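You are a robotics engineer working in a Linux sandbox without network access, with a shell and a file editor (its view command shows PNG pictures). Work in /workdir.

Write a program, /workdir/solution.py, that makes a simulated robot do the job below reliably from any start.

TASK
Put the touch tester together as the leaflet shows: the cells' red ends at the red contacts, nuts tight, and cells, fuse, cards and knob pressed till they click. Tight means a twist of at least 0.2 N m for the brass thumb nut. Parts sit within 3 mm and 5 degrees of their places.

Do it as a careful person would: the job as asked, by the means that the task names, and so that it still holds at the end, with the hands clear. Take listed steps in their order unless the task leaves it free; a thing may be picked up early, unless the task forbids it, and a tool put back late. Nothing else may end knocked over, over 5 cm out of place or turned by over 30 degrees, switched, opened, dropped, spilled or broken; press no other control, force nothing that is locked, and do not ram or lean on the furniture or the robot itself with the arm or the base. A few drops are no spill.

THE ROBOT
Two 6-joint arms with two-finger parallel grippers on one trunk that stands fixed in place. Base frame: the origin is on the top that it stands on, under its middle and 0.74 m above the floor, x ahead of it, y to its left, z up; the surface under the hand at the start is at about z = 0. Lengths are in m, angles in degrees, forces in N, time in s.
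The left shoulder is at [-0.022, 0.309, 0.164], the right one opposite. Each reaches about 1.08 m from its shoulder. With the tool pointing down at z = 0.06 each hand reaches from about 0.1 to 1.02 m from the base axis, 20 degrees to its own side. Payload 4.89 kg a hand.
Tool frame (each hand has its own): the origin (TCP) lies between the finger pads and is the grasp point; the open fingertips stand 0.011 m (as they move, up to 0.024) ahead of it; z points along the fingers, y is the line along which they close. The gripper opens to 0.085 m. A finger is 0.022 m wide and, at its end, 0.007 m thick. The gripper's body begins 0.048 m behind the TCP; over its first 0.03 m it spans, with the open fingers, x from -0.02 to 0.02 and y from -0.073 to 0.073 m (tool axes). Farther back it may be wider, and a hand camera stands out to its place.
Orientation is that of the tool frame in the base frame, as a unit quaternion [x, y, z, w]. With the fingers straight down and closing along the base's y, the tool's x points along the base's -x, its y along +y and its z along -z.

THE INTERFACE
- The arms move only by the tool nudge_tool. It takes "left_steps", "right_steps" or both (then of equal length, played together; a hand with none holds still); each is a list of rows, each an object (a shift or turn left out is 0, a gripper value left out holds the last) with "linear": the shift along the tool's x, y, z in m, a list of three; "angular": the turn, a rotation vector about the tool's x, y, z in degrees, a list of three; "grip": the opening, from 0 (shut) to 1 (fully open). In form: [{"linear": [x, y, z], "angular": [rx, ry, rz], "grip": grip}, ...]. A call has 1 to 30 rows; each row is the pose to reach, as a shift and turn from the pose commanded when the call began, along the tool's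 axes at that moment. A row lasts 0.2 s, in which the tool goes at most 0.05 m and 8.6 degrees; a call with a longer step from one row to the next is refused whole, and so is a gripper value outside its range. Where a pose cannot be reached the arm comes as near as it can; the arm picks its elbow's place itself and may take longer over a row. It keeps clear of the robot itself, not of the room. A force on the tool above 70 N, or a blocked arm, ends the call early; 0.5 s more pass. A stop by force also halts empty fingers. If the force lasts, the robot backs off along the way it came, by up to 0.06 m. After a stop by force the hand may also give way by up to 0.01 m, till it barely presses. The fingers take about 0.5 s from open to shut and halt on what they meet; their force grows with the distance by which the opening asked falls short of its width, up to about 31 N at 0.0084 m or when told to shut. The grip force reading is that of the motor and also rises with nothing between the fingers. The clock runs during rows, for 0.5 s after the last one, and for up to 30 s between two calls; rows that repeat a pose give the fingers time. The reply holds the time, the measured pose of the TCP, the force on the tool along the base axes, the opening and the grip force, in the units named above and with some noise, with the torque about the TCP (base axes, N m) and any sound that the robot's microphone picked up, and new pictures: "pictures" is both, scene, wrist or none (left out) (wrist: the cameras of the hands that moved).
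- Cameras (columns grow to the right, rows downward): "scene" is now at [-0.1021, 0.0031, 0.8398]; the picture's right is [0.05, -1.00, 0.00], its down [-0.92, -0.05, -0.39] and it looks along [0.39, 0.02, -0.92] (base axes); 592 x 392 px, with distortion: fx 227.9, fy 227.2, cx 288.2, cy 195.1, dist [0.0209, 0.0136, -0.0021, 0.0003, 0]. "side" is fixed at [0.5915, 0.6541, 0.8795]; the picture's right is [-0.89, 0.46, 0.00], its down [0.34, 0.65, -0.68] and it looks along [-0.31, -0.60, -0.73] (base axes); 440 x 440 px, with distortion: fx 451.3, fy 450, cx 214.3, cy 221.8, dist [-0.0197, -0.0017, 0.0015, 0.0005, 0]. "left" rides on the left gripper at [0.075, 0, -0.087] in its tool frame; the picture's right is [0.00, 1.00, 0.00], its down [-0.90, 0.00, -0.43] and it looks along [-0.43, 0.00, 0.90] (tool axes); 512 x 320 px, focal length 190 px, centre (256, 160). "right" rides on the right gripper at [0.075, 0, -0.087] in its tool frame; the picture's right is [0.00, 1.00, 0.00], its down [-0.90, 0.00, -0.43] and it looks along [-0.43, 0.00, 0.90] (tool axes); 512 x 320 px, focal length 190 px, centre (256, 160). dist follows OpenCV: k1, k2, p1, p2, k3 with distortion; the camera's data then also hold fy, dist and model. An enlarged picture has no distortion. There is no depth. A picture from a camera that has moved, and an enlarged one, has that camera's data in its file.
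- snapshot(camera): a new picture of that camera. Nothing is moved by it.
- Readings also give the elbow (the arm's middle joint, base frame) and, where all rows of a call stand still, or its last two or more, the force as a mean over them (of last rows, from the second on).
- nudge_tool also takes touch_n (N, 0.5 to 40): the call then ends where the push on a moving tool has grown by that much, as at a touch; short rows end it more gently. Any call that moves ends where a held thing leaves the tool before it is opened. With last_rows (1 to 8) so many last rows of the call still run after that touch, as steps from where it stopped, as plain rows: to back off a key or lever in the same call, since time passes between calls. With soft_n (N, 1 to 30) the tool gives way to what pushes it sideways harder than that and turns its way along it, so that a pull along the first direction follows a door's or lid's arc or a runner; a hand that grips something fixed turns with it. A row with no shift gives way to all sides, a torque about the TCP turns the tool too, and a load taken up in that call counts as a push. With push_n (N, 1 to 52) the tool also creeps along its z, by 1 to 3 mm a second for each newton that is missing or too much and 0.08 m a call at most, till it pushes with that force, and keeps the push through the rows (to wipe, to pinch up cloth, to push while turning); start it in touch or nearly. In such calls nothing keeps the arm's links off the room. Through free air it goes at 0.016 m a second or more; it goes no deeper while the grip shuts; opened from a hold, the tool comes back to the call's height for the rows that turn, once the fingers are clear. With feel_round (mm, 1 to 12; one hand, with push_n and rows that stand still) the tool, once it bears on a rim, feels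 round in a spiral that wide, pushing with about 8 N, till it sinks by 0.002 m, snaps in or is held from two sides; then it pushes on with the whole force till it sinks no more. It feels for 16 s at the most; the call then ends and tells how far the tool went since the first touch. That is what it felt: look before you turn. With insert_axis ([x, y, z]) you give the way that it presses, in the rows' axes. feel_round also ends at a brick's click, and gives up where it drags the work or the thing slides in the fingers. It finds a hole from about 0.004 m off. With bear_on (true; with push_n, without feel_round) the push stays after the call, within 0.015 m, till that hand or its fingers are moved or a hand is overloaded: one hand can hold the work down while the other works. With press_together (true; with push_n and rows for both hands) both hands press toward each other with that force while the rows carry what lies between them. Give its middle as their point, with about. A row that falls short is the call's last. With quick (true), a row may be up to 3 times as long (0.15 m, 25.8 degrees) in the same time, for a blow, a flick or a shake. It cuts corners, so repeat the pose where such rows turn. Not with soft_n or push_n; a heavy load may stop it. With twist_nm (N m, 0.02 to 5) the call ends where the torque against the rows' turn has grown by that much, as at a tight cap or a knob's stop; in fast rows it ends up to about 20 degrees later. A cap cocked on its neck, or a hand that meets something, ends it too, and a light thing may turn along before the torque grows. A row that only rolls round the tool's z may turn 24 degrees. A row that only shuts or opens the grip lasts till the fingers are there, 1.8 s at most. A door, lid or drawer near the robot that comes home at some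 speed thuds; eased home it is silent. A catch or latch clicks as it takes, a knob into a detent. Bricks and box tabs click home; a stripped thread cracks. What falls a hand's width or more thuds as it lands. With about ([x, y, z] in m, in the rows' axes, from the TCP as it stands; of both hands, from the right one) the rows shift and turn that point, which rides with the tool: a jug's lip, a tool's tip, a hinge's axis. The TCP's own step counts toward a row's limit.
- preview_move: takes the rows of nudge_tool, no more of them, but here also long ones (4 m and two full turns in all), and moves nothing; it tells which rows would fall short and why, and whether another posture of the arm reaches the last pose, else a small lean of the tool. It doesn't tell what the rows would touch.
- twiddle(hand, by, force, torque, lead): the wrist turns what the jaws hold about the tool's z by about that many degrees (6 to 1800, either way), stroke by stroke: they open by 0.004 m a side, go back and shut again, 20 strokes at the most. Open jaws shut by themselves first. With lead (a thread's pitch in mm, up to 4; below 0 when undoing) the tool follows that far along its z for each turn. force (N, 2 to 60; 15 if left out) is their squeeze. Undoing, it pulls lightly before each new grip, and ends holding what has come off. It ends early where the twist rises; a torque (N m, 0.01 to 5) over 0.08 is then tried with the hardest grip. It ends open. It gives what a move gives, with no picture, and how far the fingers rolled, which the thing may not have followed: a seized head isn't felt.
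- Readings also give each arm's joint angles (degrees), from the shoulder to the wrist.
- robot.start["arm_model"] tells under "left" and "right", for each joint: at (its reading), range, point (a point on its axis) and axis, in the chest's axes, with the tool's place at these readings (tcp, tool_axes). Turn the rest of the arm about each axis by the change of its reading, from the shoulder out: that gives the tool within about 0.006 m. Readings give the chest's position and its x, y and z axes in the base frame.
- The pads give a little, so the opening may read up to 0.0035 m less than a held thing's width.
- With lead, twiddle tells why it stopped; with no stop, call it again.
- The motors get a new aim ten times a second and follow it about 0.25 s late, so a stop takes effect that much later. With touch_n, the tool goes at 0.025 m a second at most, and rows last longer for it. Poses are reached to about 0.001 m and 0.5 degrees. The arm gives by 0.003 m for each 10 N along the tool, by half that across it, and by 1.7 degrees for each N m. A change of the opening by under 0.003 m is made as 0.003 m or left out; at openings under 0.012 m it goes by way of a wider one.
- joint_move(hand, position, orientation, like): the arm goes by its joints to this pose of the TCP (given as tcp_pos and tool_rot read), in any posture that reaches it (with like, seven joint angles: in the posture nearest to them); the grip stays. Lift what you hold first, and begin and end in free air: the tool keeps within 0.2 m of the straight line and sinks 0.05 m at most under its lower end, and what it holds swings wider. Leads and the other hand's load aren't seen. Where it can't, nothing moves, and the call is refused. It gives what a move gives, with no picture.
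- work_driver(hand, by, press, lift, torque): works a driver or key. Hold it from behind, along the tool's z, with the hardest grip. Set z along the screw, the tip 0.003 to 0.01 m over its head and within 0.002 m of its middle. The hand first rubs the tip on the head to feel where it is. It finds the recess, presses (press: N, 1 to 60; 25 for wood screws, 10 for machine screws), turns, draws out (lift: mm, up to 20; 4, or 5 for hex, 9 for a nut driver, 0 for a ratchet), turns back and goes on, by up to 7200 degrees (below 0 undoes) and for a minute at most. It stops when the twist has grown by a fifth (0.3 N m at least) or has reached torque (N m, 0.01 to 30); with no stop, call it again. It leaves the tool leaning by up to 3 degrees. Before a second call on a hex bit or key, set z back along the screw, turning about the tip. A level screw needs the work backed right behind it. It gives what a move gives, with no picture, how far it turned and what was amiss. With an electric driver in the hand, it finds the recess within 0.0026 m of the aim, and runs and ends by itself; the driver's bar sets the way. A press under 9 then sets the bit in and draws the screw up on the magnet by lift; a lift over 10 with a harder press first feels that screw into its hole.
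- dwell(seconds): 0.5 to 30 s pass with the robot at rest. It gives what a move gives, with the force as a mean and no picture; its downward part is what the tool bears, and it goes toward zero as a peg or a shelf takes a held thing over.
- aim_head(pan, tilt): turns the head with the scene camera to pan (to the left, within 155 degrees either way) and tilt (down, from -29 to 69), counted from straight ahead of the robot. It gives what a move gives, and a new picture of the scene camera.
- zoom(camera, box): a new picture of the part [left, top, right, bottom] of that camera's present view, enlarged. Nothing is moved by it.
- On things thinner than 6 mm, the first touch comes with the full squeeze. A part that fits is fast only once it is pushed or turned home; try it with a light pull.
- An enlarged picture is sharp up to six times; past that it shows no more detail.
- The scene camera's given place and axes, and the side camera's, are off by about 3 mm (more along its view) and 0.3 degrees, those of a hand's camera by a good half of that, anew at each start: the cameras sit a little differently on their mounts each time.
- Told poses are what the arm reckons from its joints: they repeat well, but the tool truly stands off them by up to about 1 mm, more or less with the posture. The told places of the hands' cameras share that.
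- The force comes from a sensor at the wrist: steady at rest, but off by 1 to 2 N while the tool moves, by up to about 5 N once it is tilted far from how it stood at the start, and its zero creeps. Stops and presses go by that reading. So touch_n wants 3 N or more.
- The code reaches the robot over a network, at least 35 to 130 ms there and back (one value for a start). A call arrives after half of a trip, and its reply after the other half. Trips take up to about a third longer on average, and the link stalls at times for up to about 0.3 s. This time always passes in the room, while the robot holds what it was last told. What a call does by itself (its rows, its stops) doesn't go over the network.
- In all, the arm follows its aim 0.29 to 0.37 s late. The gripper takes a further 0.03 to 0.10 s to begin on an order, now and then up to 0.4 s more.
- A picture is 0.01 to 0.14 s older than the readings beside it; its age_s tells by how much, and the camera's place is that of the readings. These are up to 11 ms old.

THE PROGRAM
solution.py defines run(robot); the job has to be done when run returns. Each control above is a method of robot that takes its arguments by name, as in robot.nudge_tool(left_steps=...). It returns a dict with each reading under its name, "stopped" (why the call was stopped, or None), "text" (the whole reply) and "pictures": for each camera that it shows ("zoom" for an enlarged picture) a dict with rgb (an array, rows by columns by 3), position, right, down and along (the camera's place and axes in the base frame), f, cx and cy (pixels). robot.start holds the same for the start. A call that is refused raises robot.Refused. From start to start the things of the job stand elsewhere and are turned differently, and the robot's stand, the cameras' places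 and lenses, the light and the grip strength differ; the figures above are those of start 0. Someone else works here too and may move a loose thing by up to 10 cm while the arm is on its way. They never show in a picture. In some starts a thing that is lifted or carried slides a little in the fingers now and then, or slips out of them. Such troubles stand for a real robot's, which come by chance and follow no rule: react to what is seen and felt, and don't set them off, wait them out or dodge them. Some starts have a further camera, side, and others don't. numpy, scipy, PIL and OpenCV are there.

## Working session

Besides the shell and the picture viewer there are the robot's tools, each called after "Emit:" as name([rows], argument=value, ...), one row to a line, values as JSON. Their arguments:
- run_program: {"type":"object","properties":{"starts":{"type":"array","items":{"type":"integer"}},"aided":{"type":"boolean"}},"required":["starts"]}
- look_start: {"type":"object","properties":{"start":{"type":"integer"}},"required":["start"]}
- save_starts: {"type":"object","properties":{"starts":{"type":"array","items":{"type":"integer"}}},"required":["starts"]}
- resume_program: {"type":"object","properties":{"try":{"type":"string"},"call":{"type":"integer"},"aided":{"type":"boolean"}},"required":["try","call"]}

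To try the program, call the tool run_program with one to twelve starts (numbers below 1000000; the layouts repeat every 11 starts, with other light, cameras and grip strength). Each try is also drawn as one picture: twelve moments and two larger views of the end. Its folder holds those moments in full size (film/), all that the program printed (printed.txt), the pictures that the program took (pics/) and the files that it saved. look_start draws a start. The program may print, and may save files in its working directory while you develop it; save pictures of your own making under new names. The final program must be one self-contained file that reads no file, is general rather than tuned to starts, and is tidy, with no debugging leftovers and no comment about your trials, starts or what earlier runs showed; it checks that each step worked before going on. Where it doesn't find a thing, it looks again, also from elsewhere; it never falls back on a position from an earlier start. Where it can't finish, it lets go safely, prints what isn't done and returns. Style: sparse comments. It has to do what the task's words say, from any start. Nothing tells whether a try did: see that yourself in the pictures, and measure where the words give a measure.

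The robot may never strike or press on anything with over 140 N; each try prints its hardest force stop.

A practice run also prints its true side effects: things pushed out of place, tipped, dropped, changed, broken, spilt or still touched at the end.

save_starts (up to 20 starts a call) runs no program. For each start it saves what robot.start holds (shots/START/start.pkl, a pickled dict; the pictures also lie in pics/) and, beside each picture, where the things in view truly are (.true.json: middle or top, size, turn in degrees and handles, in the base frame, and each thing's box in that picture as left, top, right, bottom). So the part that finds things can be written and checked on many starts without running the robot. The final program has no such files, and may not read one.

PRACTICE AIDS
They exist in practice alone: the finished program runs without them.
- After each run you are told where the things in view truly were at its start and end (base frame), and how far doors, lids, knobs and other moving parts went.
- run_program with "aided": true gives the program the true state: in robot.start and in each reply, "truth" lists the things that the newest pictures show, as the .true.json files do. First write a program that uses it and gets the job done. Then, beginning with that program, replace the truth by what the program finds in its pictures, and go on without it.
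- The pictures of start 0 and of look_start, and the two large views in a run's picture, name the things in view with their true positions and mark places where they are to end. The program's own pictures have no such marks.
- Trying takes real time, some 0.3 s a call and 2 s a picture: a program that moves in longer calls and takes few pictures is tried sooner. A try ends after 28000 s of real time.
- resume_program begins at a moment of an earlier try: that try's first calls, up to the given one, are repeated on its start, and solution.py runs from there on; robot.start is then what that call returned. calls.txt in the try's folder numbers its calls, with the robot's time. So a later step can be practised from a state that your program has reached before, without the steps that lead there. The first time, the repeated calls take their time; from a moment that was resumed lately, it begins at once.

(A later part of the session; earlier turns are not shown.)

```bash
cd /workdir && wc -l src/*.py exp/*.py && cat src/a_geom.py
```

```text
  300 src/a_geom.py
  128 src/b_parts.py
  344 src/c_arms.py
   41 exp/base.py
   22 exp/e1.py
   41 exp/e2.py
   40 exp/e3.py
   17 exp/e4.py
   25 exp/e5.py
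   35 exp/fitcol.py
   28 exp/kin.py
   37 exp/m1.py
   12 exp/m1b.py
   53 exp/m2.py
   29 exp/m3.py
   70 exp/meas.py
   40 exp/tri.py
 1262 total
"""Assembles the touch tester with two arms, guided by the hand cameras."""
import itertools
import math

import cv2
import numpy as np
from scipy.spatial import ConvexHull
from scipy.spatial.transform import Rotation

MM = 0.001
EX, EY, EZ = np.eye(3)
DOWN = np.diag([-1.0, 1.0, -1.0])


# ---------------------------------------------------------------- poses

def rot(vector):
    """Rotation matrix of a rotation vector in degrees."""
    return cv2.Rodrigues(np.radians(np.asarray(vector, float)))[0]


def rotvec(R):
    return np.degrees(Rotation.from_matrix(R).as_rotvec())


def pose(p=(0, 0, 0), R=None):
    T = np.eye(4)
    T[:3, 3] = p
    if R is not None:
        T[:3, :3] = R
    return T


def at(x=0.0, y=0.0, z=0.0, R=None):
    """A pose given in millimetres."""
    return pose(np.array([x, y, z]) * MM, R)


def inv(T):
    return pose(-T[:3, :3].T @ T[:3, 3], T[:3, :3].T)


def apply(T, points):
    return np.asarray(points) @ T[:3, :3].T + T[:3, 3]


def shifted(T, shift):
    return pose(T[:3, 3] + shift, T[:3, :3])


def unit(v):
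    return np.asarray(v, float) / np.linalg.norm(v)


def frame(z, x):
    z = unit(z)
    x = unit(x - z * (np.asarray(x) @ z))
    return np.column_stack([x, np.cross(z, x), z])


def heading(v):
    return math.degrees(math.atan2(v[1], v[0]))


def flat(p, yaw):
    return pose(p, rot(EZ * yaw))


def angle(a, b):
    return math.degrees(math.acos(np.clip(unit(a) @ unit(b), -1, 1)))


def blend(poses):
    poses = np.array(poses)
    return pose(poses[:, :3, 3].mean(0), Rotation.from_matrix(poses[:, :3, :3]).mean().as_matrix())


def gap(A, B):
    """Distance and angle between two poses."""
    cosine = (np.trace(A[:3, :3].T @ B[:3, :3]) - 1) / 2
    return np.linalg.norm(A[:3, 3] - B[:3, 3]), math.degrees(math.acos(np.clip(cosine, -1, 1)))


# ---------------------------------------------------------------- shapes (built in millimetres)

def box(x0, x1, y0, y1, z0, z1):
    return np.array(list(itertools.product((x0, x1), (y0, y1), (z0, z1))), float)


def ring(x, y, r, z, n=24, phase=0.0):
    a = np.radians(phase) + np.arange(n) * 2 * np.pi / n
    return np.column_stack([x + r * np.cos(a), y + r * np.sin(a), np.full(n, z)])


def lathe(x, y, profile, n=24, phase=0.0):
    return np.vstack([ring(x, y, r, z, n, phase) for r, z in profile])


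def rounded(x0, x1, y0, y1, z0, z1, r):
    a = math.sqrt(2) - 1
    offsets = np.array([np.roll([1, a, a], k) for k in range(3)]) * r
    corners = box(x0 + r, x1 - r, y0 + r, y1 - r, z0 + r, z1 - r)
    signs = box(-1, 1, -1, 1, -1, 1)
    return (corners[:, None] + signs[:, None] * offsets).reshape(-1, 3)


def rect(x0, x1, y0, y1, z):
    return np.array([[x0, y0, z], [x1, y0, z], [x1, y1, z], [x0, y1, z]], float)


class Shape:
    """Convex solids and flat marks, as edges to match and as planes that hide."""

    def __init__(self, solids=(), marks=(), smooth=(), hiding=()):
        points, edges, self.planes, self.corners = [], [], [], []
        count = 0
        for kind, group in (("sharp", solids), ("smooth", smooth), ("hiding", hiding)):
            for solid in group:
                solid = np.asarray(solid, float) * MM
                hull = ConvexHull(solid)
                faces = hull.equations
                self.planes.append(np.unique(faces.round(7), axis=0))
                self.corners.append(solid)
                for i, (simplex, others) in enumerate(zip(hull.simplices, hull.neighbors)):
                    for k, j in enumerate(others):
                        cosine = faces[i, :3] @ faces[j, :3]
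                        if kind != "hiding" and i < j and cosine < 0.9999:
                            ends = np.delete(simplex, k) + count
                            edges.append((*ends, *faces[i, :3], *faces[j, :3], kind == "sharp" and cosine < 0.8))
                points.append(solid)
                count += len(solid)
        for mark in marks:
            mark = np.asarray(mark, float) * MM
            normal = unit(np.cross(mark[1] - mark[0], mark[2] - mark[1]))
            for k in range(len(mark)):
                edges.append((count + k, count + (k + 1) % len(mark), *normal, *normal, True))
            points.append(mark)
            count += len(mark)
        edges = np.array(edges, float).reshape(-1, 9)
        self.points = np.vstack(points)
        self.ends = edges[:, :2].astype(int)
        self.normals = edges[:, 2:8].reshape(-1, 2, 3)
        self.sharp = edges[:, 8] > 0
        self.middle = (self.points.min(0) + self.points.max(0)) / 2

    def hides(self, eye, points, grow=0.0):
        """Which points are hidden from the eye; both in the shape's own frame."""
        hidden = np.zeros(len(points), bool)
        rays = points - eye
        length = np.linalg.norm(rays, axis=1)
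        rays = rays / length[:, None]
        for planes, corners in zip(self.planes, self.corners):
            centre = corners.mean(0) - eye
            reach = np.linalg.norm(corners - corners.mean(0), axis=1).max() + 2 * abs(grow)
            near = np.flatnonzero(centre @ centre - (rays @ centre) ** 2 < reach ** 2)
            if not len(near):
                continue
            rate = rays[near] @ planes[:, :3].T
            rate[np.abs(rate) < 1e-9] = 1e-9
            t = (grow - planes[:, :3] @ eye - planes[:, 3]) / rate
            enter = np.where(rate < 0, t, 0).max(1)
            leave = np.minimum(np.where(rate > 0, t, 9).min(1), length[near])
            hidden[near] |= leave > enter
        return hidden

    def distance(self, points):
        """Lower bound of the distance of points (own frame) from the solids."""
        return np.min([(points @ p[:, :3].T + p[:, 3]).max(1) for p in self.planes], axis=0)


# ---------------------------------------------------------------- pictures and edge matching

class View:
    """A picture with its camera pose; `screens` are (shape, pose) pairs that block the sight."""

    def __init__(self, picture, correction=None):
        self.rgb = np.asarray(picture["rgb"])
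        self.size = np.array(self.rgb.shape[1::-1])
        self.f = float(picture["f"])
        self.centre = np.array([picture["cx"], picture["cy"]], float)
        axes = np.column_stack([picture[k] for k in ("right", "down", "along")])
        u, _, vt = np.linalg.svd(axes)
        self.told = pose(picture["position"], u @ vt)
        self.T = self.told if correction is None else self.told @ correction
        self.screens = []
        self.tone = cv2.GaussianBlur(np.sqrt(self.rgb.astype(np.float32) + 12), (0, 0), 0.7)

    @property
    def eye(self):
        return self.T[:3, 3]

    def project(self, points):
        local = (np.asarray(points) - self.eye) @ self.T[:3, :3]
        return local[..., :2] / np.maximum(local[..., 2:], 1e-4) * self.f + self.centre

    def rays(self, pixels):
        xy = (np.asarray(pixels, float) - self.centre) / self.f
        return np.concatenate([xy, np.ones_like(xy[..., :1])], -1) @ self.T[:3, :3].T

    def on_level(self, pixels, z):
        rays = self.rays(pixels)
        return self.eye + rays * ((z - self.eye[2]) / np.minimum(rays[..., 2:], -1e-3))

    def inside(self, pixels, margin=0.0):
        return np.all((pixels >= margin) & (pixels <= self.size - margin), axis=-1)

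    def blocked(self, points, grow=0.6 * MM):
        hidden = np.zeros(len(points), bool)
        for shape, T in self.screens:
            back = inv(T)
            hidden |= shape.hides(apply(back, self.eye), apply(back, points), grow)
        return hidden

    def sample(self, image, pixels):
        grid = (np.asarray(pixels) - 0.5).astype(np.float32)
        grid = grid[:, None] if grid.ndim == 2 else grid
        values = cv2.remap(image, grid[..., 0], grid[..., 1], cv2.INTER_LINEAR, borderMode=cv2.BORDER_REPLICATE)
        return values[:, 0] if np.ndim(pixels) == 2 else values


def edge_samples(view, shape, T, spacing=4.0):
    """Visible points on the shape's edges: edge numbers, fractions along them, own-frame points, picture normals."""
    eye = apply(inv(T), view.eye)
    a, b = shape.points[shape.ends[:, 0]], shape.points[shape.ends[:, 1]]
    facing = np.einsum("ijk,ik->ij", shape.normals, eye - a) > 0
    shown = (facing[:, 0] != facing[:, 1]) | (facing[:, 0] & shape.sharp)
    ahead = np.minimum(*[(apply(T, e) - view.eye) @ view.T[:3, 2] for e in (a, b)]) > 0.01
    run = view.project(apply(T, b)) - view.project(apply(T, a))
    length = np.linalg.norm(run, axis=1)
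    edges = np.flatnonzero(shown & ahead & (length > 0.3))
    counts = np.floor(np.minimum(length[edges], 2000) / spacing + (edges * 0.618) % 1).astype(int)
    index = np.repeat(edges, counts)
    fraction = (np.arange(len(index)) - np.repeat(np.cumsum(counts) - counts, counts) + 0.5) / np.repeat(counts, counts)
    points = a[index] + (b - a)[index] * fraction[:, None]
    keep = np.flatnonzero(view.inside(view.project(apply(T, points)), 3))
    keep = keep[~shape.hides(eye, points[keep], -0.05 * MM)]
    keep = keep[~view.blocked(apply(T, points[keep]))]
    along = run[index[keep]] / length[index[keep], None]
    return index[keep], fraction[keep], points[keep], np.column_stack([along[:, 1], -along[:, 0]])


def edge_offsets(view, pixels, normals, width):
    """Offset along each normal to the likeliest edge within about `width` pixels, and its weight."""
    reach = int(math.ceil(2.2 * width)) + 2
    steps = np.arange(-reach, reach + 1, dtype=float)
    line = pixels[:, None] + normals[:, None] * steps[None, :, None]
    along = np.column_stack([-normals[:, 1], normals[:, 0]])[:, None]
    profile = sum(view.sample(view.tone, line + along * k) for k in (-1.5, 0, 1.5)) / 3
    slope = np.linalg.norm(profile[:, 2:] - profile[:, :-2], axis=2)
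    left, mid, right = slope[:, :-2], slope[:, 1:-1], slope[:, 2:]
    offsets = steps[2:-2] + 0.5 * (right - left) / np.maximum(2 * mid - left - right, 1e-6)
    offsets = np.clip(offsets, steps[2:-2] - 0.5, steps[2:-2] + 0.5)
    strength = mid ** 2 / (mid ** 2 + 0.7 ** 2) * ((mid >= left) & (mid > right))
    best = np.argmax(strength * np.exp(-0.5 * (offsets / (1.5 * width)) ** 2), axis=1)
    rows = np.arange(len(best))
    return offsets[rows, best], strength[rows, best]


FREE = (15, 15, 15, 15, 15, 15)
UPRIGHT = (15, 15, 0.5, 0.15, 0.15, 15)


def fit(views, shape, T, slack=UPRIGHT, width=6.0, axes=None):
    """Refines a pose on the pictures' edges. `slack` is how far (mm, degrees) it may plausibly move
    along and about `axes` (default: the base axes). Returns the pose and the share of edges that match."""
    axes = np.eye(3) if axes is None else axes
    shapes = shape if isinstance(shape, list) else [shape] * len(views)
    slack = np.maximum(np.array(slack, float), 1e-3)
    moved = np.zeros(6)
    widths = [max(width * 0.7 ** k, 1.0) for k in range(int(math.log(max(width, 1)) / 0.357) + 4)]
    score = 0.0
    for w in widths:
        pivot = apply(T, shapes[0].middle)
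        rows, offsets, strengths = [], [], []
        for view, shape in zip(views, shapes):
            _, _, points, normals = edge_samples(view, shape, T, 3.0 + 0.5 * w)
            if len(points) < 5:
                continue
            world = apply(T, points)
            pixels = view.project(world)
            offset, strength = edge_offsets(view, pixels, normals, w)
            motions = [np.broadcast_to(e * MM, world.shape) for e in axes.T]
            motions += [np.cross(e, world - pivot) * math.radians(1) for e in axes.T]
            rows.append(np.column_stack([((view.project(world + 0.01 * m) - pixels) * normals).sum(1) * 100
                                         for m in motions]))
            offsets.append(offset)
            strengths.append(strength)
        if not rows:
            return T, 0.0
        J, offset, strength = np.vstack(rows), np.concatenate(offsets), np.concatenate(strengths)
        step = np.zeros(6)
        for scale in (2.0, 1.2, 0.8, 0.6):
            weight = strength / (1 + ((offset - J @ step) / (scale * w)) ** 2) ** 2 / (4.0 * w ** 2)
            step = np.linalg.solve(J.T @ (J * weight[:, None]) + np.diag(slack ** -2.0),
                                   J.T @ (weight * offset) - moved * slack ** -2.0)
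        moved += step
        turn = rot(axes @ step[3:])
        T = pose(pivot + turn @ (T[:3, 3] - pivot) + axes @ step[:3] * MM, turn @ T[:3, :3])
        score = float(np.mean(strength * (np.abs(offset - J @ step) < 1.2)))
    return T, score
```

```bash
cd /workdir && cat src/b_parts.py && cat src/c_arms.py
```

```text
# ---------------------------------------------------------------- the parts (millimetres)

STUDS = ((-88, -20), (88, -20))
SLOTS = (-50, -22, 6, 34)
SHAFT = (60, 30)
CELL_BAYS = ((-52, -52), (52, -52))
BOARD_SEAT = at(0, 30, 16)
COVER_SEAT = at(0, 0, 36)
DECK = 39.0


def wedge(profile, span):
    """A prism along y from an outline in x and z."""
    return np.array([(x, y, z) for x, z in profile for y in span], float)


def funnel(x, y, half, slot, mouth, z0, z1, z2):
    """A socket: four walls round a slot with a chamfered mouth."""
    walls = []
    for k in (-1, 1):
        for axis in (0, 1):
            outline = [(slot[axis], z0), (half[axis], z0), (half[axis], z2), (mouth[axis], z2), (slot[axis], z1)]
            span = mouth[1] if axis == 0 else half[0]
            wall = wedge(outline, (-span, span)) * (k, 1, 1)
            walls.append(wall[:, [axis, 1 - axis, 2]] + (x, y, 0))
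    return walls


def chassis_walls():
    return [box(-105, 105, -90, -87, 0, 36), box(-105, 105, 87, 90, 0, 36),
            box(-105, -102, -90, 90, 0, 36), box(102, 105, -90, 90, 0, 36)]


def studs():
    return [lathe(x, y, [(3.05, 36.3), (3.05, 49.3), (1.85, 51.3)], 16) for x, y in STUDS]


def chassis_shape():
    solids = chassis_walls() + funnel(0, -52, (5, 12), (1.1, 8), (2.25, 9.15), 8, 16.5, 17.9)
    smooth = studs()
    for k in (-1, 1):
        solids.append(lathe(88 * k, -20, [(4.85, 8), (4.85, 36.3)], 6))
        solids += [lathe(68 * k, y, [(3.95, 8), (3.95, 16)], 6) for y in (12, 48)]
        smooth.append(lathe(68 * k, 48, [(1.2, 16), (1.2, 21), (0.7, 23)], 8))
    for x, y in CELL_BAYS:
        solids.append(box(x - 32.8, x + 32.8, y - 6.8, y + 6.8, 8, 12))
        contact = wedge([(32.8, 8), (36.2, 8), (36.2, 27), (34.5, 27), (32.8, 24)], (-8, 8))
        clip = wedge([(9.5, 8), (12.55, 8), (12.55, 23.75), (10.65, 23.75), (9.5, 22.5)], (20, 30))[:, [1, 0, 2]]
        solids += [contact * (k, 1, 1) + (x, y, 0) for k in (-1, 1)]
        solids += [clip * (k, j, 1) + (x, y, 0) for k in (-1, 1) for j in (-1, 1)]
    return Shape(solids, smooth=smooth, hiding=[box(-105, 105, -90, 90, 0, 8)])


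def board_shape():
    solids = [box(-75, 75, -25, 25, 0, 1.7)]
    marks = [ring(68 * k, 18, 2.27, 1.7) for k in (-1, 1)]
    marks += [rect(-58, 50, y - 0.4, y + 0.4, 1.7) for y in (-22.27, -20.54, 20.54, 22.27)]
    for x in SLOTS:
        solids += funnel(x, 0, (4.55, 19.05), (1.1, 15.4), (2.34, 16.55), 1.7, 10.5, 11.7)
    smooth = [rounded(53, 67, -7, 7, 0.7, 13.6, 0.8), lathe(60, 0, [(2.95, 13.6), (2.95, 34.2), (1.9, 35.8)], 16)]
    return Shape(solids, marks, smooth)


def cover_pieces():
    marks = [ring(x, y, 3.37, 3.1) for x, y in STUDS] + [ring(*SHAFT, 4.5, 3.1), rect(-62, 46, 49.1, 77, 3.1)]
    for x in SLOTS:
        marks += [rect(x - 1.8, x + 1.8, 13.9, 46.1, 3.1), rect(x - 9.2, x + 9.2, 51.9, 74.2, 3.1)]
    handle = [rounded(-31.8, 31.8, -35.8, -24.2, 17, 28, 3)]
    handle += [rounded(x - 4, x + 4, -36, -24, 0, 18, 1.5) for x in (-28, 28)]
    return [box(-105, 105, -90, 90, 0, 3.1)], marks, handle


def cell_shape():
    spans = ((-32.5, 20.9), (20.9, 31.7))
    return Shape([lathe(0, 0, [(9.03, a), (9.03, b)], 32)[:, [2, 0, 1]] for a, b in spans])


def fuse_shape():
    blade = np.vstack([rect(-t, t, -w, w, z) for t, w, z in ((0.4, 2.8, 7.7), (0.4, 2.8, 1.1), (0.12, 2.35, 0))])
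    return Shape([blade + (0, y, 0) for y in (-4.73, 4.73)], smooth=[rounded(-2.3, 2.3, -9.5, 9.5, 7.65, 19.85, 1)])


CHASSIS = chassis_shape()
BOARD = board_shape()
COVER = Shape(*cover_pieces())
CELL = cell_shape()
FUSE = fuse_shape()
CARD = Shape([box(-0.85, 0.85, -15, 15, 0, 26.5)], [rect(-1.82, 1.82, -11, 11, 42.05)],
             [rounded(-4.05, 4.05, -15, 15, 26, 42, 1.9)])
NUT = Shape(smooth=[lathe(0, 0, [(13, 0), (13, 14)], 32)], marks=[ring(0, 0, 3, 14.05)])
KNOB = Shape(smooth=[lathe(0, 0, [(10.87, 0), (10.87, 14.5), (9.4, 16)], 32)], marks=[ring(0, 0, 7.2, 16.05, 32)])
LEAFLET = Shape([wedge([(-96.5, 0), (96.5, 0), (0, 265)], (-210, 210))[:, [1, 0, 2]]])


# ---------------------------------------------------------------- the gripper

def tip(width):
    """How far the fingertips stand ahead of the TCP at an opening, in millimetres."""
    return math.sqrt(57.4 ** 2 - (width / 2 - 5.5) ** 2) - 32.7


def finger_shape(width):
    outline = [(11, 37.4), (11, 4.5), (9.68, 1.32), (6.5, 0)]
    pieces = [[(k * x, y, -z) for k in (-1, 1) for y in span for x, z in outline] for span in ((0, 1.56), (1.56, 6.6))]
    pieces.append([(x, y, -z) for x in (-7, 7) for y, z in ((6.6, 6.4), (11.55, 6.4), (13.55, 11.4), (13.55, 30), (6.6, 30))])
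    return Shape([(np.array(p) + (0, width / 2, tip(width))) * (1, k, 1) for p in pieces for k in (-1, 1)])


def gripper_shape(width):
    y, z = width / 2, tip(width)
    pieces = [box(-11, 11, y - 0.3, y + 6.8, z - 38, z), box(-7.5, 7.5, y, y + 14, z - 38, z - 6),
              np.vstack([box(-20, 20, y - 1, y + 16, z - 50, z - 35), box(-20, 20, 3, 24, -70, -60)]),
              np.vstack([box(-14, 14, y + 8, y + 33, z - 52, z - 35), box(-14, 14, 45, 73, -78, -55)])]
    return Shape(hiding=[p * (1, k, 1) for p in pieces for k in (-1, 1)] + [box(-38, 38, -42, 42, -140, -62)])


def gripper_balls(width):
    """Spheres (centres in the tool frame, radii) that stand for the hand; the first ten are the pads'."""
    y, z = width / 2, tip(width)
    pads = [(x, y + 3.3, z - 3.5, 3.6) for x in (-8, 0, 8)] + [(x, y + 3.3, z - 14, 3.6) for x in (-7.5, 7.5)]
    links = [(0, y + 7.5, z - 13, 7), (0, y + 7.5, z - 26, 8), (7, y + 8, z - 45, 13), (-7, y + 8, z - 45, 13),
             (0, y + 22, z - 47, 14), (0, (y + 80) / 2, (z - 107) / 2, 15), (0, 57, -62, 17)]
    balls = [(a, k * b, c, r) for group in (pads, links) for a, b, c, r in group for k in (-1, 1)]
    balls += [(0, 0, -68, 24), (0, 0, -95, 42), (0, 0, -130, 42), (80, 0, -98, 27), (55, 0, -125, 20)]
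    balls = np.array(balls) * MM
    return balls[:, :3], balls[:, 3]


# ---------------------------------------------------------------- kinematics and clearance

UPPER, FORE, WRIST, TOOL, OFFSET = 0.425, 0.392, 0.1, 0.242, 0.134
LOWEST = np.array([-165, -90, 12, -60, 22, -168])
HIGHEST = np.array([165, 105, 157.5, 265, 158, 168])
CAMERA = at(75, 0, -87.8, np.array([[0, -0.9027, -0.4303], [1, 0, 0], [0, -0.4303, 0.9027]]))
STAND = np.array([[0, 0, 0, 0, 0, 0.06, 0.048], [0.035, 0, 0.095, -0.08, 0, 0.095, 0.028],
                  [0, 0, 0.1, -0.15, 0, 0.8, 0.022]])


def ball_gaps(centres, radii, capsules):
    """Least gap between spheres (n, k, 3) and capsules (n or 1, m, 7), for each n."""
    a, run = capsules[:, None, :, :3], capsules[:, None, :, 3:6] - capsules[:, None, :, :3]
    to = centres[:, :, None] - a
    t = np.clip((to * run).sum(-1) / np.maximum((run * run).sum(-1), 1e-9), 0, 1)
    return (np.linalg.norm(to - t[..., None] * run, axis=-1) - radii[:, None] - capsules[:, None, :, 6]).min((1, 2))


class Chain:
    """One arm with its elbow up; the left one is the mirror image of the right."""

    def __init__(self, base):
        self.flip = np.array([1.0, -np.sign(base[1]), 1.0])
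        self.base = np.asarray(base, float)

    def links(self, q):
        """Capsules (n, 8, 7) from the foot to the flange, and tool poses (n, 4, 4)."""
        pan, lift, elbow, wrist, bend, roll = np.radians(np.atleast_2d(q)).T[:, :, None]
        out = np.cos(pan) * EX + np.sin(pan) * EY
        side = np.cos(pan) * EY - np.sin(pan) * EX

        def along(a):
            return np.cos(a) * EZ + np.sin(a) * out

        hub = self.base * self.flip + 0 * out
        shoulder = hub + 0.138 * side
        joint = shoulder + UPPER * along(lift)
        first = joint - 0.131 * side + FORE * along(lift + elbow)
        second = first + 0.127 * side
        reach = along(lift + elbow - wrist + np.pi / 2)
        third = second + WRIST * reach
        z = np.cos(bend) * side + np.sin(bend) * along(lift + elbow - wrist + np.pi)
        x = -np.cos(roll) * reach - np.sin(roll) * np.cross(z, reach)
        T = np.tile(np.eye(4), (len(z), 1, 1))
        T[:, :3, :3] = np.stack([x, np.cross(z, x), z], -1) * self.flip[:, None] * self.flip
        T[:, :3, 3] = (third + TOOL * z) * self.flip
        bones = [(hub - 0.164 * EZ, hub - 0.13 * EZ, 0.075), (hub - 0.1 * EZ, hub + 0.02 * EZ, 0.06),
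                 (shoulder - 0.1 * side, shoulder + 0.02 * side, 0.06), (shoulder, joint, 0.052),
                 (joint - 0.13 * side, joint + 0.01 * side, 0.057), (joint - 0.131 * side, first, 0.04),
                 (first - 0.02 * side, second, 0.042), (second - 0.01 * reach, third + 0.01 * reach, 0.042),
                 (third - 0.02 * z, third + 0.09 * z, 0.042)]
        capsules = [np.column_stack([a * self.flip, b * self.flip, np.full(len(z), r)]) for a, b, r in bones]
        return np.stack(capsules, 1), T

    def solve(self, poses):
        """Joint angles (n, 6) for tool poses; NaN where there are none within the limits."""
        poses = np.asarray(poses).reshape(-1, 4, 4)
        x, z = poses[:, :3, 0] * self.flip, poses[:, :3, 2] * self.flip
        centre = (poses[:, :3, 3] - self.base) * self.flip - TOOL * z
        with np.errstate(invalid="ignore", divide="ignore"):
            pan = np.arctan2(centre[:, 1], centre[:, 0]) - np.arcsin(OFFSET / np.hypot(centre[:, 0], centre[:, 1]))
            out = np.cos(pan)[:, None] * EX + np.sin(pan)[:, None] * EY
            bend = np.arccos(np.clip((z * np.cross(EZ, out)).sum(1), -1, 1))
            pitch = np.arctan2((z * out).sum(1), z[:, 2]) - np.pi / 2
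            reach = np.cos(pitch)[:, None] * EZ + np.sin(pitch)[:, None] * out
            rest = centre - WRIST * reach
            u, v = (rest * out).sum(1), rest[:, 2]
            elbow = np.arccos((u * u + v * v - UPPER ** 2 - FORE ** 2) / (2 * UPPER * FORE))
            lift = np.arctan2(u, v) - np.arctan2(FORE * np.sin(elbow), UPPER + FORE * np.cos(elbow))
            roll = np.arctan2((x * np.cross(reach, z)).sum(1), -(x * reach).sum(1))
            q = np.degrees(np.column_stack([pan, lift, elbow, lift + elbow - pitch + np.pi / 2, bend, roll]))
            q[:, 3] = (q[:, 3] + 76) % 360 - 76
        return q


def within_limits(q, extra=0.0):
    return np.all((q >= LOWEST - extra) & (q <= HIGHEST + extra), axis=-1)


def arm_balls(capsules):
    """Spheres along the links beyond the shoulder."""
    counts = {3: 5, 4: 3, 5: 7, 6: 3, 7: 3, 8: 3}
    spots = [(k, t) for k, n in counts.items() for t in np.linspace(0, 1, n)]
    index, t = np.array([k for k, _ in spots]), np.array([t for _, t in spots])[None, :, None]
    return capsules[:, index, :3] * (1 - t) + capsules[:, index, 3:6] * t, capsules[0, index, 6]


def between(A, B, count):
    """Poses on the straight way from A to B, both included."""
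    t = np.linspace(0, 1, count + 1)[:, None]
    poses = np.tile(np.eye(4), (count + 1, 1, 1))
    poses[:, :3, 3] = A[:3, 3] + (B[:3, 3] - A[:3, 3]) * t
    poses[:, :3, :3] = A[:3, :3] @ Rotation.from_rotvec(rotvec(A[:3, :3].T @ B[:3, :3]) * t, degrees=True).as_matrix()
    return poses


def straight(A, B, step=0.01, turn=3.0):
    distance, degrees = gap(A, B)
    return between(A, B, max(1, math.ceil(max(distance / step, degrees / turn))))


def paced(poses, step, turn):
    """Thins out a dense path into rows."""
    rows, last = [], poses[0]
    for here, ahead in zip(poses[1:], poses[2:]):
        distance, degrees = gap(last, ahead)
        if distance > step or degrees > turn:
            rows.append(here)
            last = here
    return rows + [poses[-1]]


class Setback(Exception):
    """A move or a look did not work out; the step may be tried again."""


class Arm:
    """One arm with its gripper and camera."""

    def __init__(self, robot, name, room):
        self.robot, self.name, self.room = robot, name, room
        start = robot.start
        self.chain = Chain(np.add(start["arm_model"][name]["point"][0], start["chest position"]))
        self.other = None
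        self.load = None
        self.sounds = ""
        self.correction = np.eye(4)
        self.note(start)
        self.aim = self.T.copy()
        self.mount = inv(self.T) @ View(start["pictures"][name]).told

    def note(self, reply):
        name = self.name
        self.T = pose(reply[name + "_tcp_pos"], Rotation.from_quat(reply[name + "_tool_rot"]).as_matrix())
        self.width = reply[name + "_gripper_width"] / MM
        self.force = np.array(reply.get(name + "_mean force", reply[name + "_ft_force"]))

    def call(self, tool, **arguments):
        reply = getattr(self.robot, tool)(**arguments)
        for arm in (self, self.other):
            arm.note(reply)
        self.sounds += " ".join(line for line in reply["text"].split("\n") if "sound" in line or "heard" in line)
        return reply

    def rows(self, poses, width=None):
        grip = {} if width is None else {"grip": float(np.clip(width / 85.0, 0, 1))}
        steps = [inv(self.aim) @ T for T in poses]
        return [dict(linear=s[:3, 3].tolist(), angular=rotvec(s[:3, :3]).tolist(), **grip) for s in steps]

    def play(self, poses, width=None, **options):
        """Runs through the poses; returns why it stopped early, if it did."""
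        for k in range(0, len(poses), 30):
            part = poses[k:k + 30]
            reply = self.call("nudge_tool", **{self.name + "_steps": self.rows(part, width)}, **options)
            self.aim = part[-1].copy()
            distance, degrees = gap(self.aim, self.T)
            if reply["stopped"] or options.get("push_n") or distance > 0.015 or degrees > 3:
                self.aim = self.T.copy() if degrees > 1.5 else pose(self.T[:3, 3], self.aim[:3, :3])
                return reply["stopped"] or "fell short"
        return None

    def line(self, goal, step=0.02, hold=0, **options):
        return self.play(list(straight(self.aim, goal, step, 6.0)[1:]) + [goal] * hold, **options)

    def fingers(self, width):
        self.play([self.aim] * 4, width)

    def pause(self, seconds=0.5):
        self.call("dwell", seconds=seconds)

    def settle(self, goal, point=(0, 0, 0), tolerance=0.3 * MM, tries=5):
        """Brings a point of the tool frame to where it is at `goal`, as nearly as the joints allow."""
        self.line(goal, 0.01, hold=1)
        for k in range(tries):
            miss = apply(goal, point) - apply(self.T, point)
            twist = rotvec(goal[:3, :3] @ self.T[:3, :3].T)
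            if math.hypot(*miss[:2]) < tolerance and abs(miss[2]) < 2 * tolerance and np.abs(twist).max() < 0.55:
                break
            gain = 1.0 if np.linalg.norm(miss) > 1.2 * MM or np.abs(twist).max() > 0.8 else 0.6
            turn = rot(twist * gain * (np.abs(twist) > (0.5, 0.5, 0.15)))
            pivot = apply(self.aim, point)
            aim = pose(pivot + turn @ (self.aim[:3, 3] - pivot) + gain * miss, turn @ self.aim[:3, :3])
            self.play([shifted(aim, EZ * 2.5 * MM), aim, aim])
        bias = self.aim @ inv(goal)
        self.aim = goal.copy()
        return bias

    # ---- clearance and routes

    def balls(self, poses, width, load=None):
        centres, radii = gripper_balls(width)
        if load is not None:
            thing, held = load
            centres = np.vstack([centres, apply(held, thing.kind.hull)])
            radii = np.concatenate([radii, np.zeros(len(thing.kind.hull))])
        return np.einsum("nij,kj->nki", poses[:, :3, :3], centres) + poses[:, None, :3, 3], radii

    def body(self, q=None):
        """Capsules that stand for the whole arm."""
        capsules, T = self.chain.links(self.chain.solve(self.T) if q is None else q)
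        centres, radii = self.balls(T, self.width, self.load)
        return np.vstack([capsules[0], np.column_stack([centres[0], centres[0], radii])])

    def own_gaps(self, q, width, load=None, partner=None):
        """Gaps to the robot's own body, beyond what its controller insists on."""
        capsules, T = self.chain.links(q)
        hand, limb = self.balls(T, width, load), arm_balls(capsules)
        partner = self.other.body() if partner is None else partner
        return np.min([ball_gaps(*hand, capsules[:, :4]) - 0.016, ball_gaps(*hand, STAND[None]) - 0.004,
                       ball_gaps(*hand, capsules[:, 5:6]) - 0.01,
                       ball_gaps(limb[0][:, -6:], limb[1][-6:], capsules[:, :4]) - 0.02,
                       ball_gaps(*limb, STAND[None]) - 0.012, ball_gaps(*limb, partner[None]) - 0.025,
                       ball_gaps(*hand, partner[None, :9]) - 0.025], axis=0)

    def room_gaps(self, q, width, load=None, skip=()):
        capsules, T = self.chain.links(q)
        hand, limb = self.balls(T, width, load), arm_balls(capsules)
        centres = np.concatenate([hand[0], limb[0][:, 8:]], axis=1)
        radii = np.concatenate([hand[1], limb[1][8:] + 0.008])
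        return (self.room.distance(centres.reshape(-1, 3), skip).reshape(len(T), -1) - radii).min(1)

    def free(self, poses, margin=0.012, load=None, width=None):
        """Which tool poses can be held with room to spare."""
        q = self.chain.solve(poses)
        good = within_limits(q)
        width = self.width if width is None else width
        if good.any():
            good[good] = (self.own_gaps(q[good], width, load) > 0) & (self.room_gaps(q[good], width, load) > margin)
        return good

    def ways(self, start, goal):
        """Dense joint paths from one pose to another, the plainest first."""
        def by_line(A, B):
            return self.chain.solve(straight(A, B))

        def by_joints(A, B):
            a, b = self.chain.solve([A, B])
            span = np.abs(b - a) / (0.9, 0.9, 0.9, 1.5, 1.5, 2.5)
            return np.linspace(a, b, 2 + int(np.nan_to_num(span).max()))

        def outward(T, z):
            away = unit((T[:3, 3] - self.chain.base) * (1, 1, 0))
            near = max(0.0, 0.3 - (T[:3, 3] - self.chain.base) @ away)
            rise = max(0.0, z - T[2, 3])
            return shifted(T, EZ * rise + away * min(near, rise))

        for z in (0.0, 0.12, 0.17, 0.24, 0.34):
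            A, B = outward(start, z), outward(goal, z)
            for method in (by_line, by_joints):
                yield np.vstack([by_line(start, A), method(A, B), by_line(B, goal)])
        rolls = self.chain.solve([start, goal])[:, 5]
        chance = np.random.default_rng(0)
        for k in range(120):
            A, B = outward(start, chance.uniform(0, 0.3)), outward(goal, chance.uniform(0, 0.3))
            q = np.nan_to_num(self.chain.solve([A, B])).mean(0) + chance.normal(0, (12, 12, 12, 15, 15, 0))
            q[5] = chance.uniform(rolls.min(), rolls.max())
            via = self.chain.links(np.clip(q, LOWEST, HIGHEST))[1][0]
            yield np.vstack([by_line(start, A), by_joints(A, via), by_joints(via, B), by_line(B, goal)])

    def route(self, goal):
        for q in self.ways(self.aim, goal):
            if not within_limits(q, 1.5).all() or np.abs(np.diff(q, axis=0)).max() > 12:
                continue
            T = self.chain.links(q)[1]
            from_ends = [np.linalg.norm(T[:, :3, 3] - T[k, :3, 3], axis=1) for k in (0, -1)]

            def ample(gaps, margin):
                wanted = [np.minimum(margin, gaps[k] - 1.5 * MM + 0.1 * d) for k, d in zip((0, -1), from_ends)]
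                return np.all(gaps >= np.minimum(*wanted))

            if ample(self.room_gaps(q, self.width, self.load), 0.018) and \
                    ample(self.own_gaps(q, self.width, self.load), 0.003):
                T[0], T[-1] = self.aim, goal
                yield T

    def allowed(self, path, further=()):
        """Asks the controller whether it can follow a path and then go on through some poses."""
        scale = 1.0
        while len(rows := paced(path, 0.05 * scale, 12 * scale) + list(further)) > 30:
            scale *= 1.3
        try:
            return "every row is in reach" in self.robot.preview_move(**{self.name + "_steps": self.rows(rows)})["text"]
        except self.robot.Refused:
            return False

    def go(self, goal, further=()):
        """Travels through free air; returns False, without moving, if there is no way."""
        for path in itertools.islice(self.route(goal), 2):
            if self.allowed(path, further):
                rows = paced(path, 0.03 if self.load else 0.045, 8.0)
                stopped = self.play(rows + [goal])
                if stopped:
                    raise Setback(f"the {self.name} arm was stopped on its way: {stopped}")
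                self.trim()
                return True
        return False

    def trim(self):
        """Keeps the tracked aim from drifting away from the readings."""
        distance, degrees = gap(self.aim, self.T)
        if distance > 1.5 * MM or degrees > 0.9:
            goal, self.aim = self.aim, self.T.copy()
            self.line(goal, hold=1)

    # ---- camera

    def picture(self, box):
        picture = self.robot.zoom(camera=self.name, box=[float(b) for b in box])["pictures"]["zoom"]
        view = View(picture, self.correction)
        view.tool = view.told @ inv(self.mount)
        view.screens = [(gripper_shape(self.width), view.tool)]
        return view

    def look(self, points, spare=1.3, most=6.0):
        """An enlarged picture of the part of the view that holds the points."""
        local = apply(inv(self.T @ self.mount @ self.correction), np.atleast_2d(points))
        pixels = np.clip(local[:, :2] / np.maximum(local[:, 2:], 0.01) * 190.4 + (256, 160), 0, (512, 320))
        low, high = pixels.min(0), pixels.max(0)
        half = np.array([256, 160]) * np.clip(((high - low) / (512, 320)).max() * spare, 1 / most, 1)
        middle = np.clip((low + high) / 2, half, (512, 320) - half)
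        return self.picture([*(middle - half), *(middle + half)])

    def calibrate(self):
        """Finds how the camera really sits on its mount, from the look of the fingers."""
        sights = []
        for width in (85, 50, 14):
            self.fingers(width)
            self.pause()
            for side in ((-1, 1) if width > 20 else (0,)):
                spot = np.array([4, side * (self.width / 2 + 3), tip(self.width) - 14]) * MM
                view = self.look(apply(self.T, spot), most=3.6)
                view.screens = []
                sights.append((view, finger_shape(self.width), inv(self.T) @ view.told))
        self.mount = blend([mount for _, _, mount in sights])
        for view, _, _ in sights:
            view.T = self.mount
        shapes = [shape for _, shape, _ in sights]
        fits = [fit([view for view, _, _ in sights], shapes, pose(np.array(guess) * MM), (3, 3, 3, 0.2, 0.2, 0.2), 12)
                for guess in ((0, 0, 0), (0, 2, 0), (0, -2, 0), (2.5, 0, 0), (-2.5, 0, 0))]
        T, score = max(fits, key=lambda f: f[1])
        self.correction = inv(self.mount) @ inv(T) @ self.mount
        return score
```

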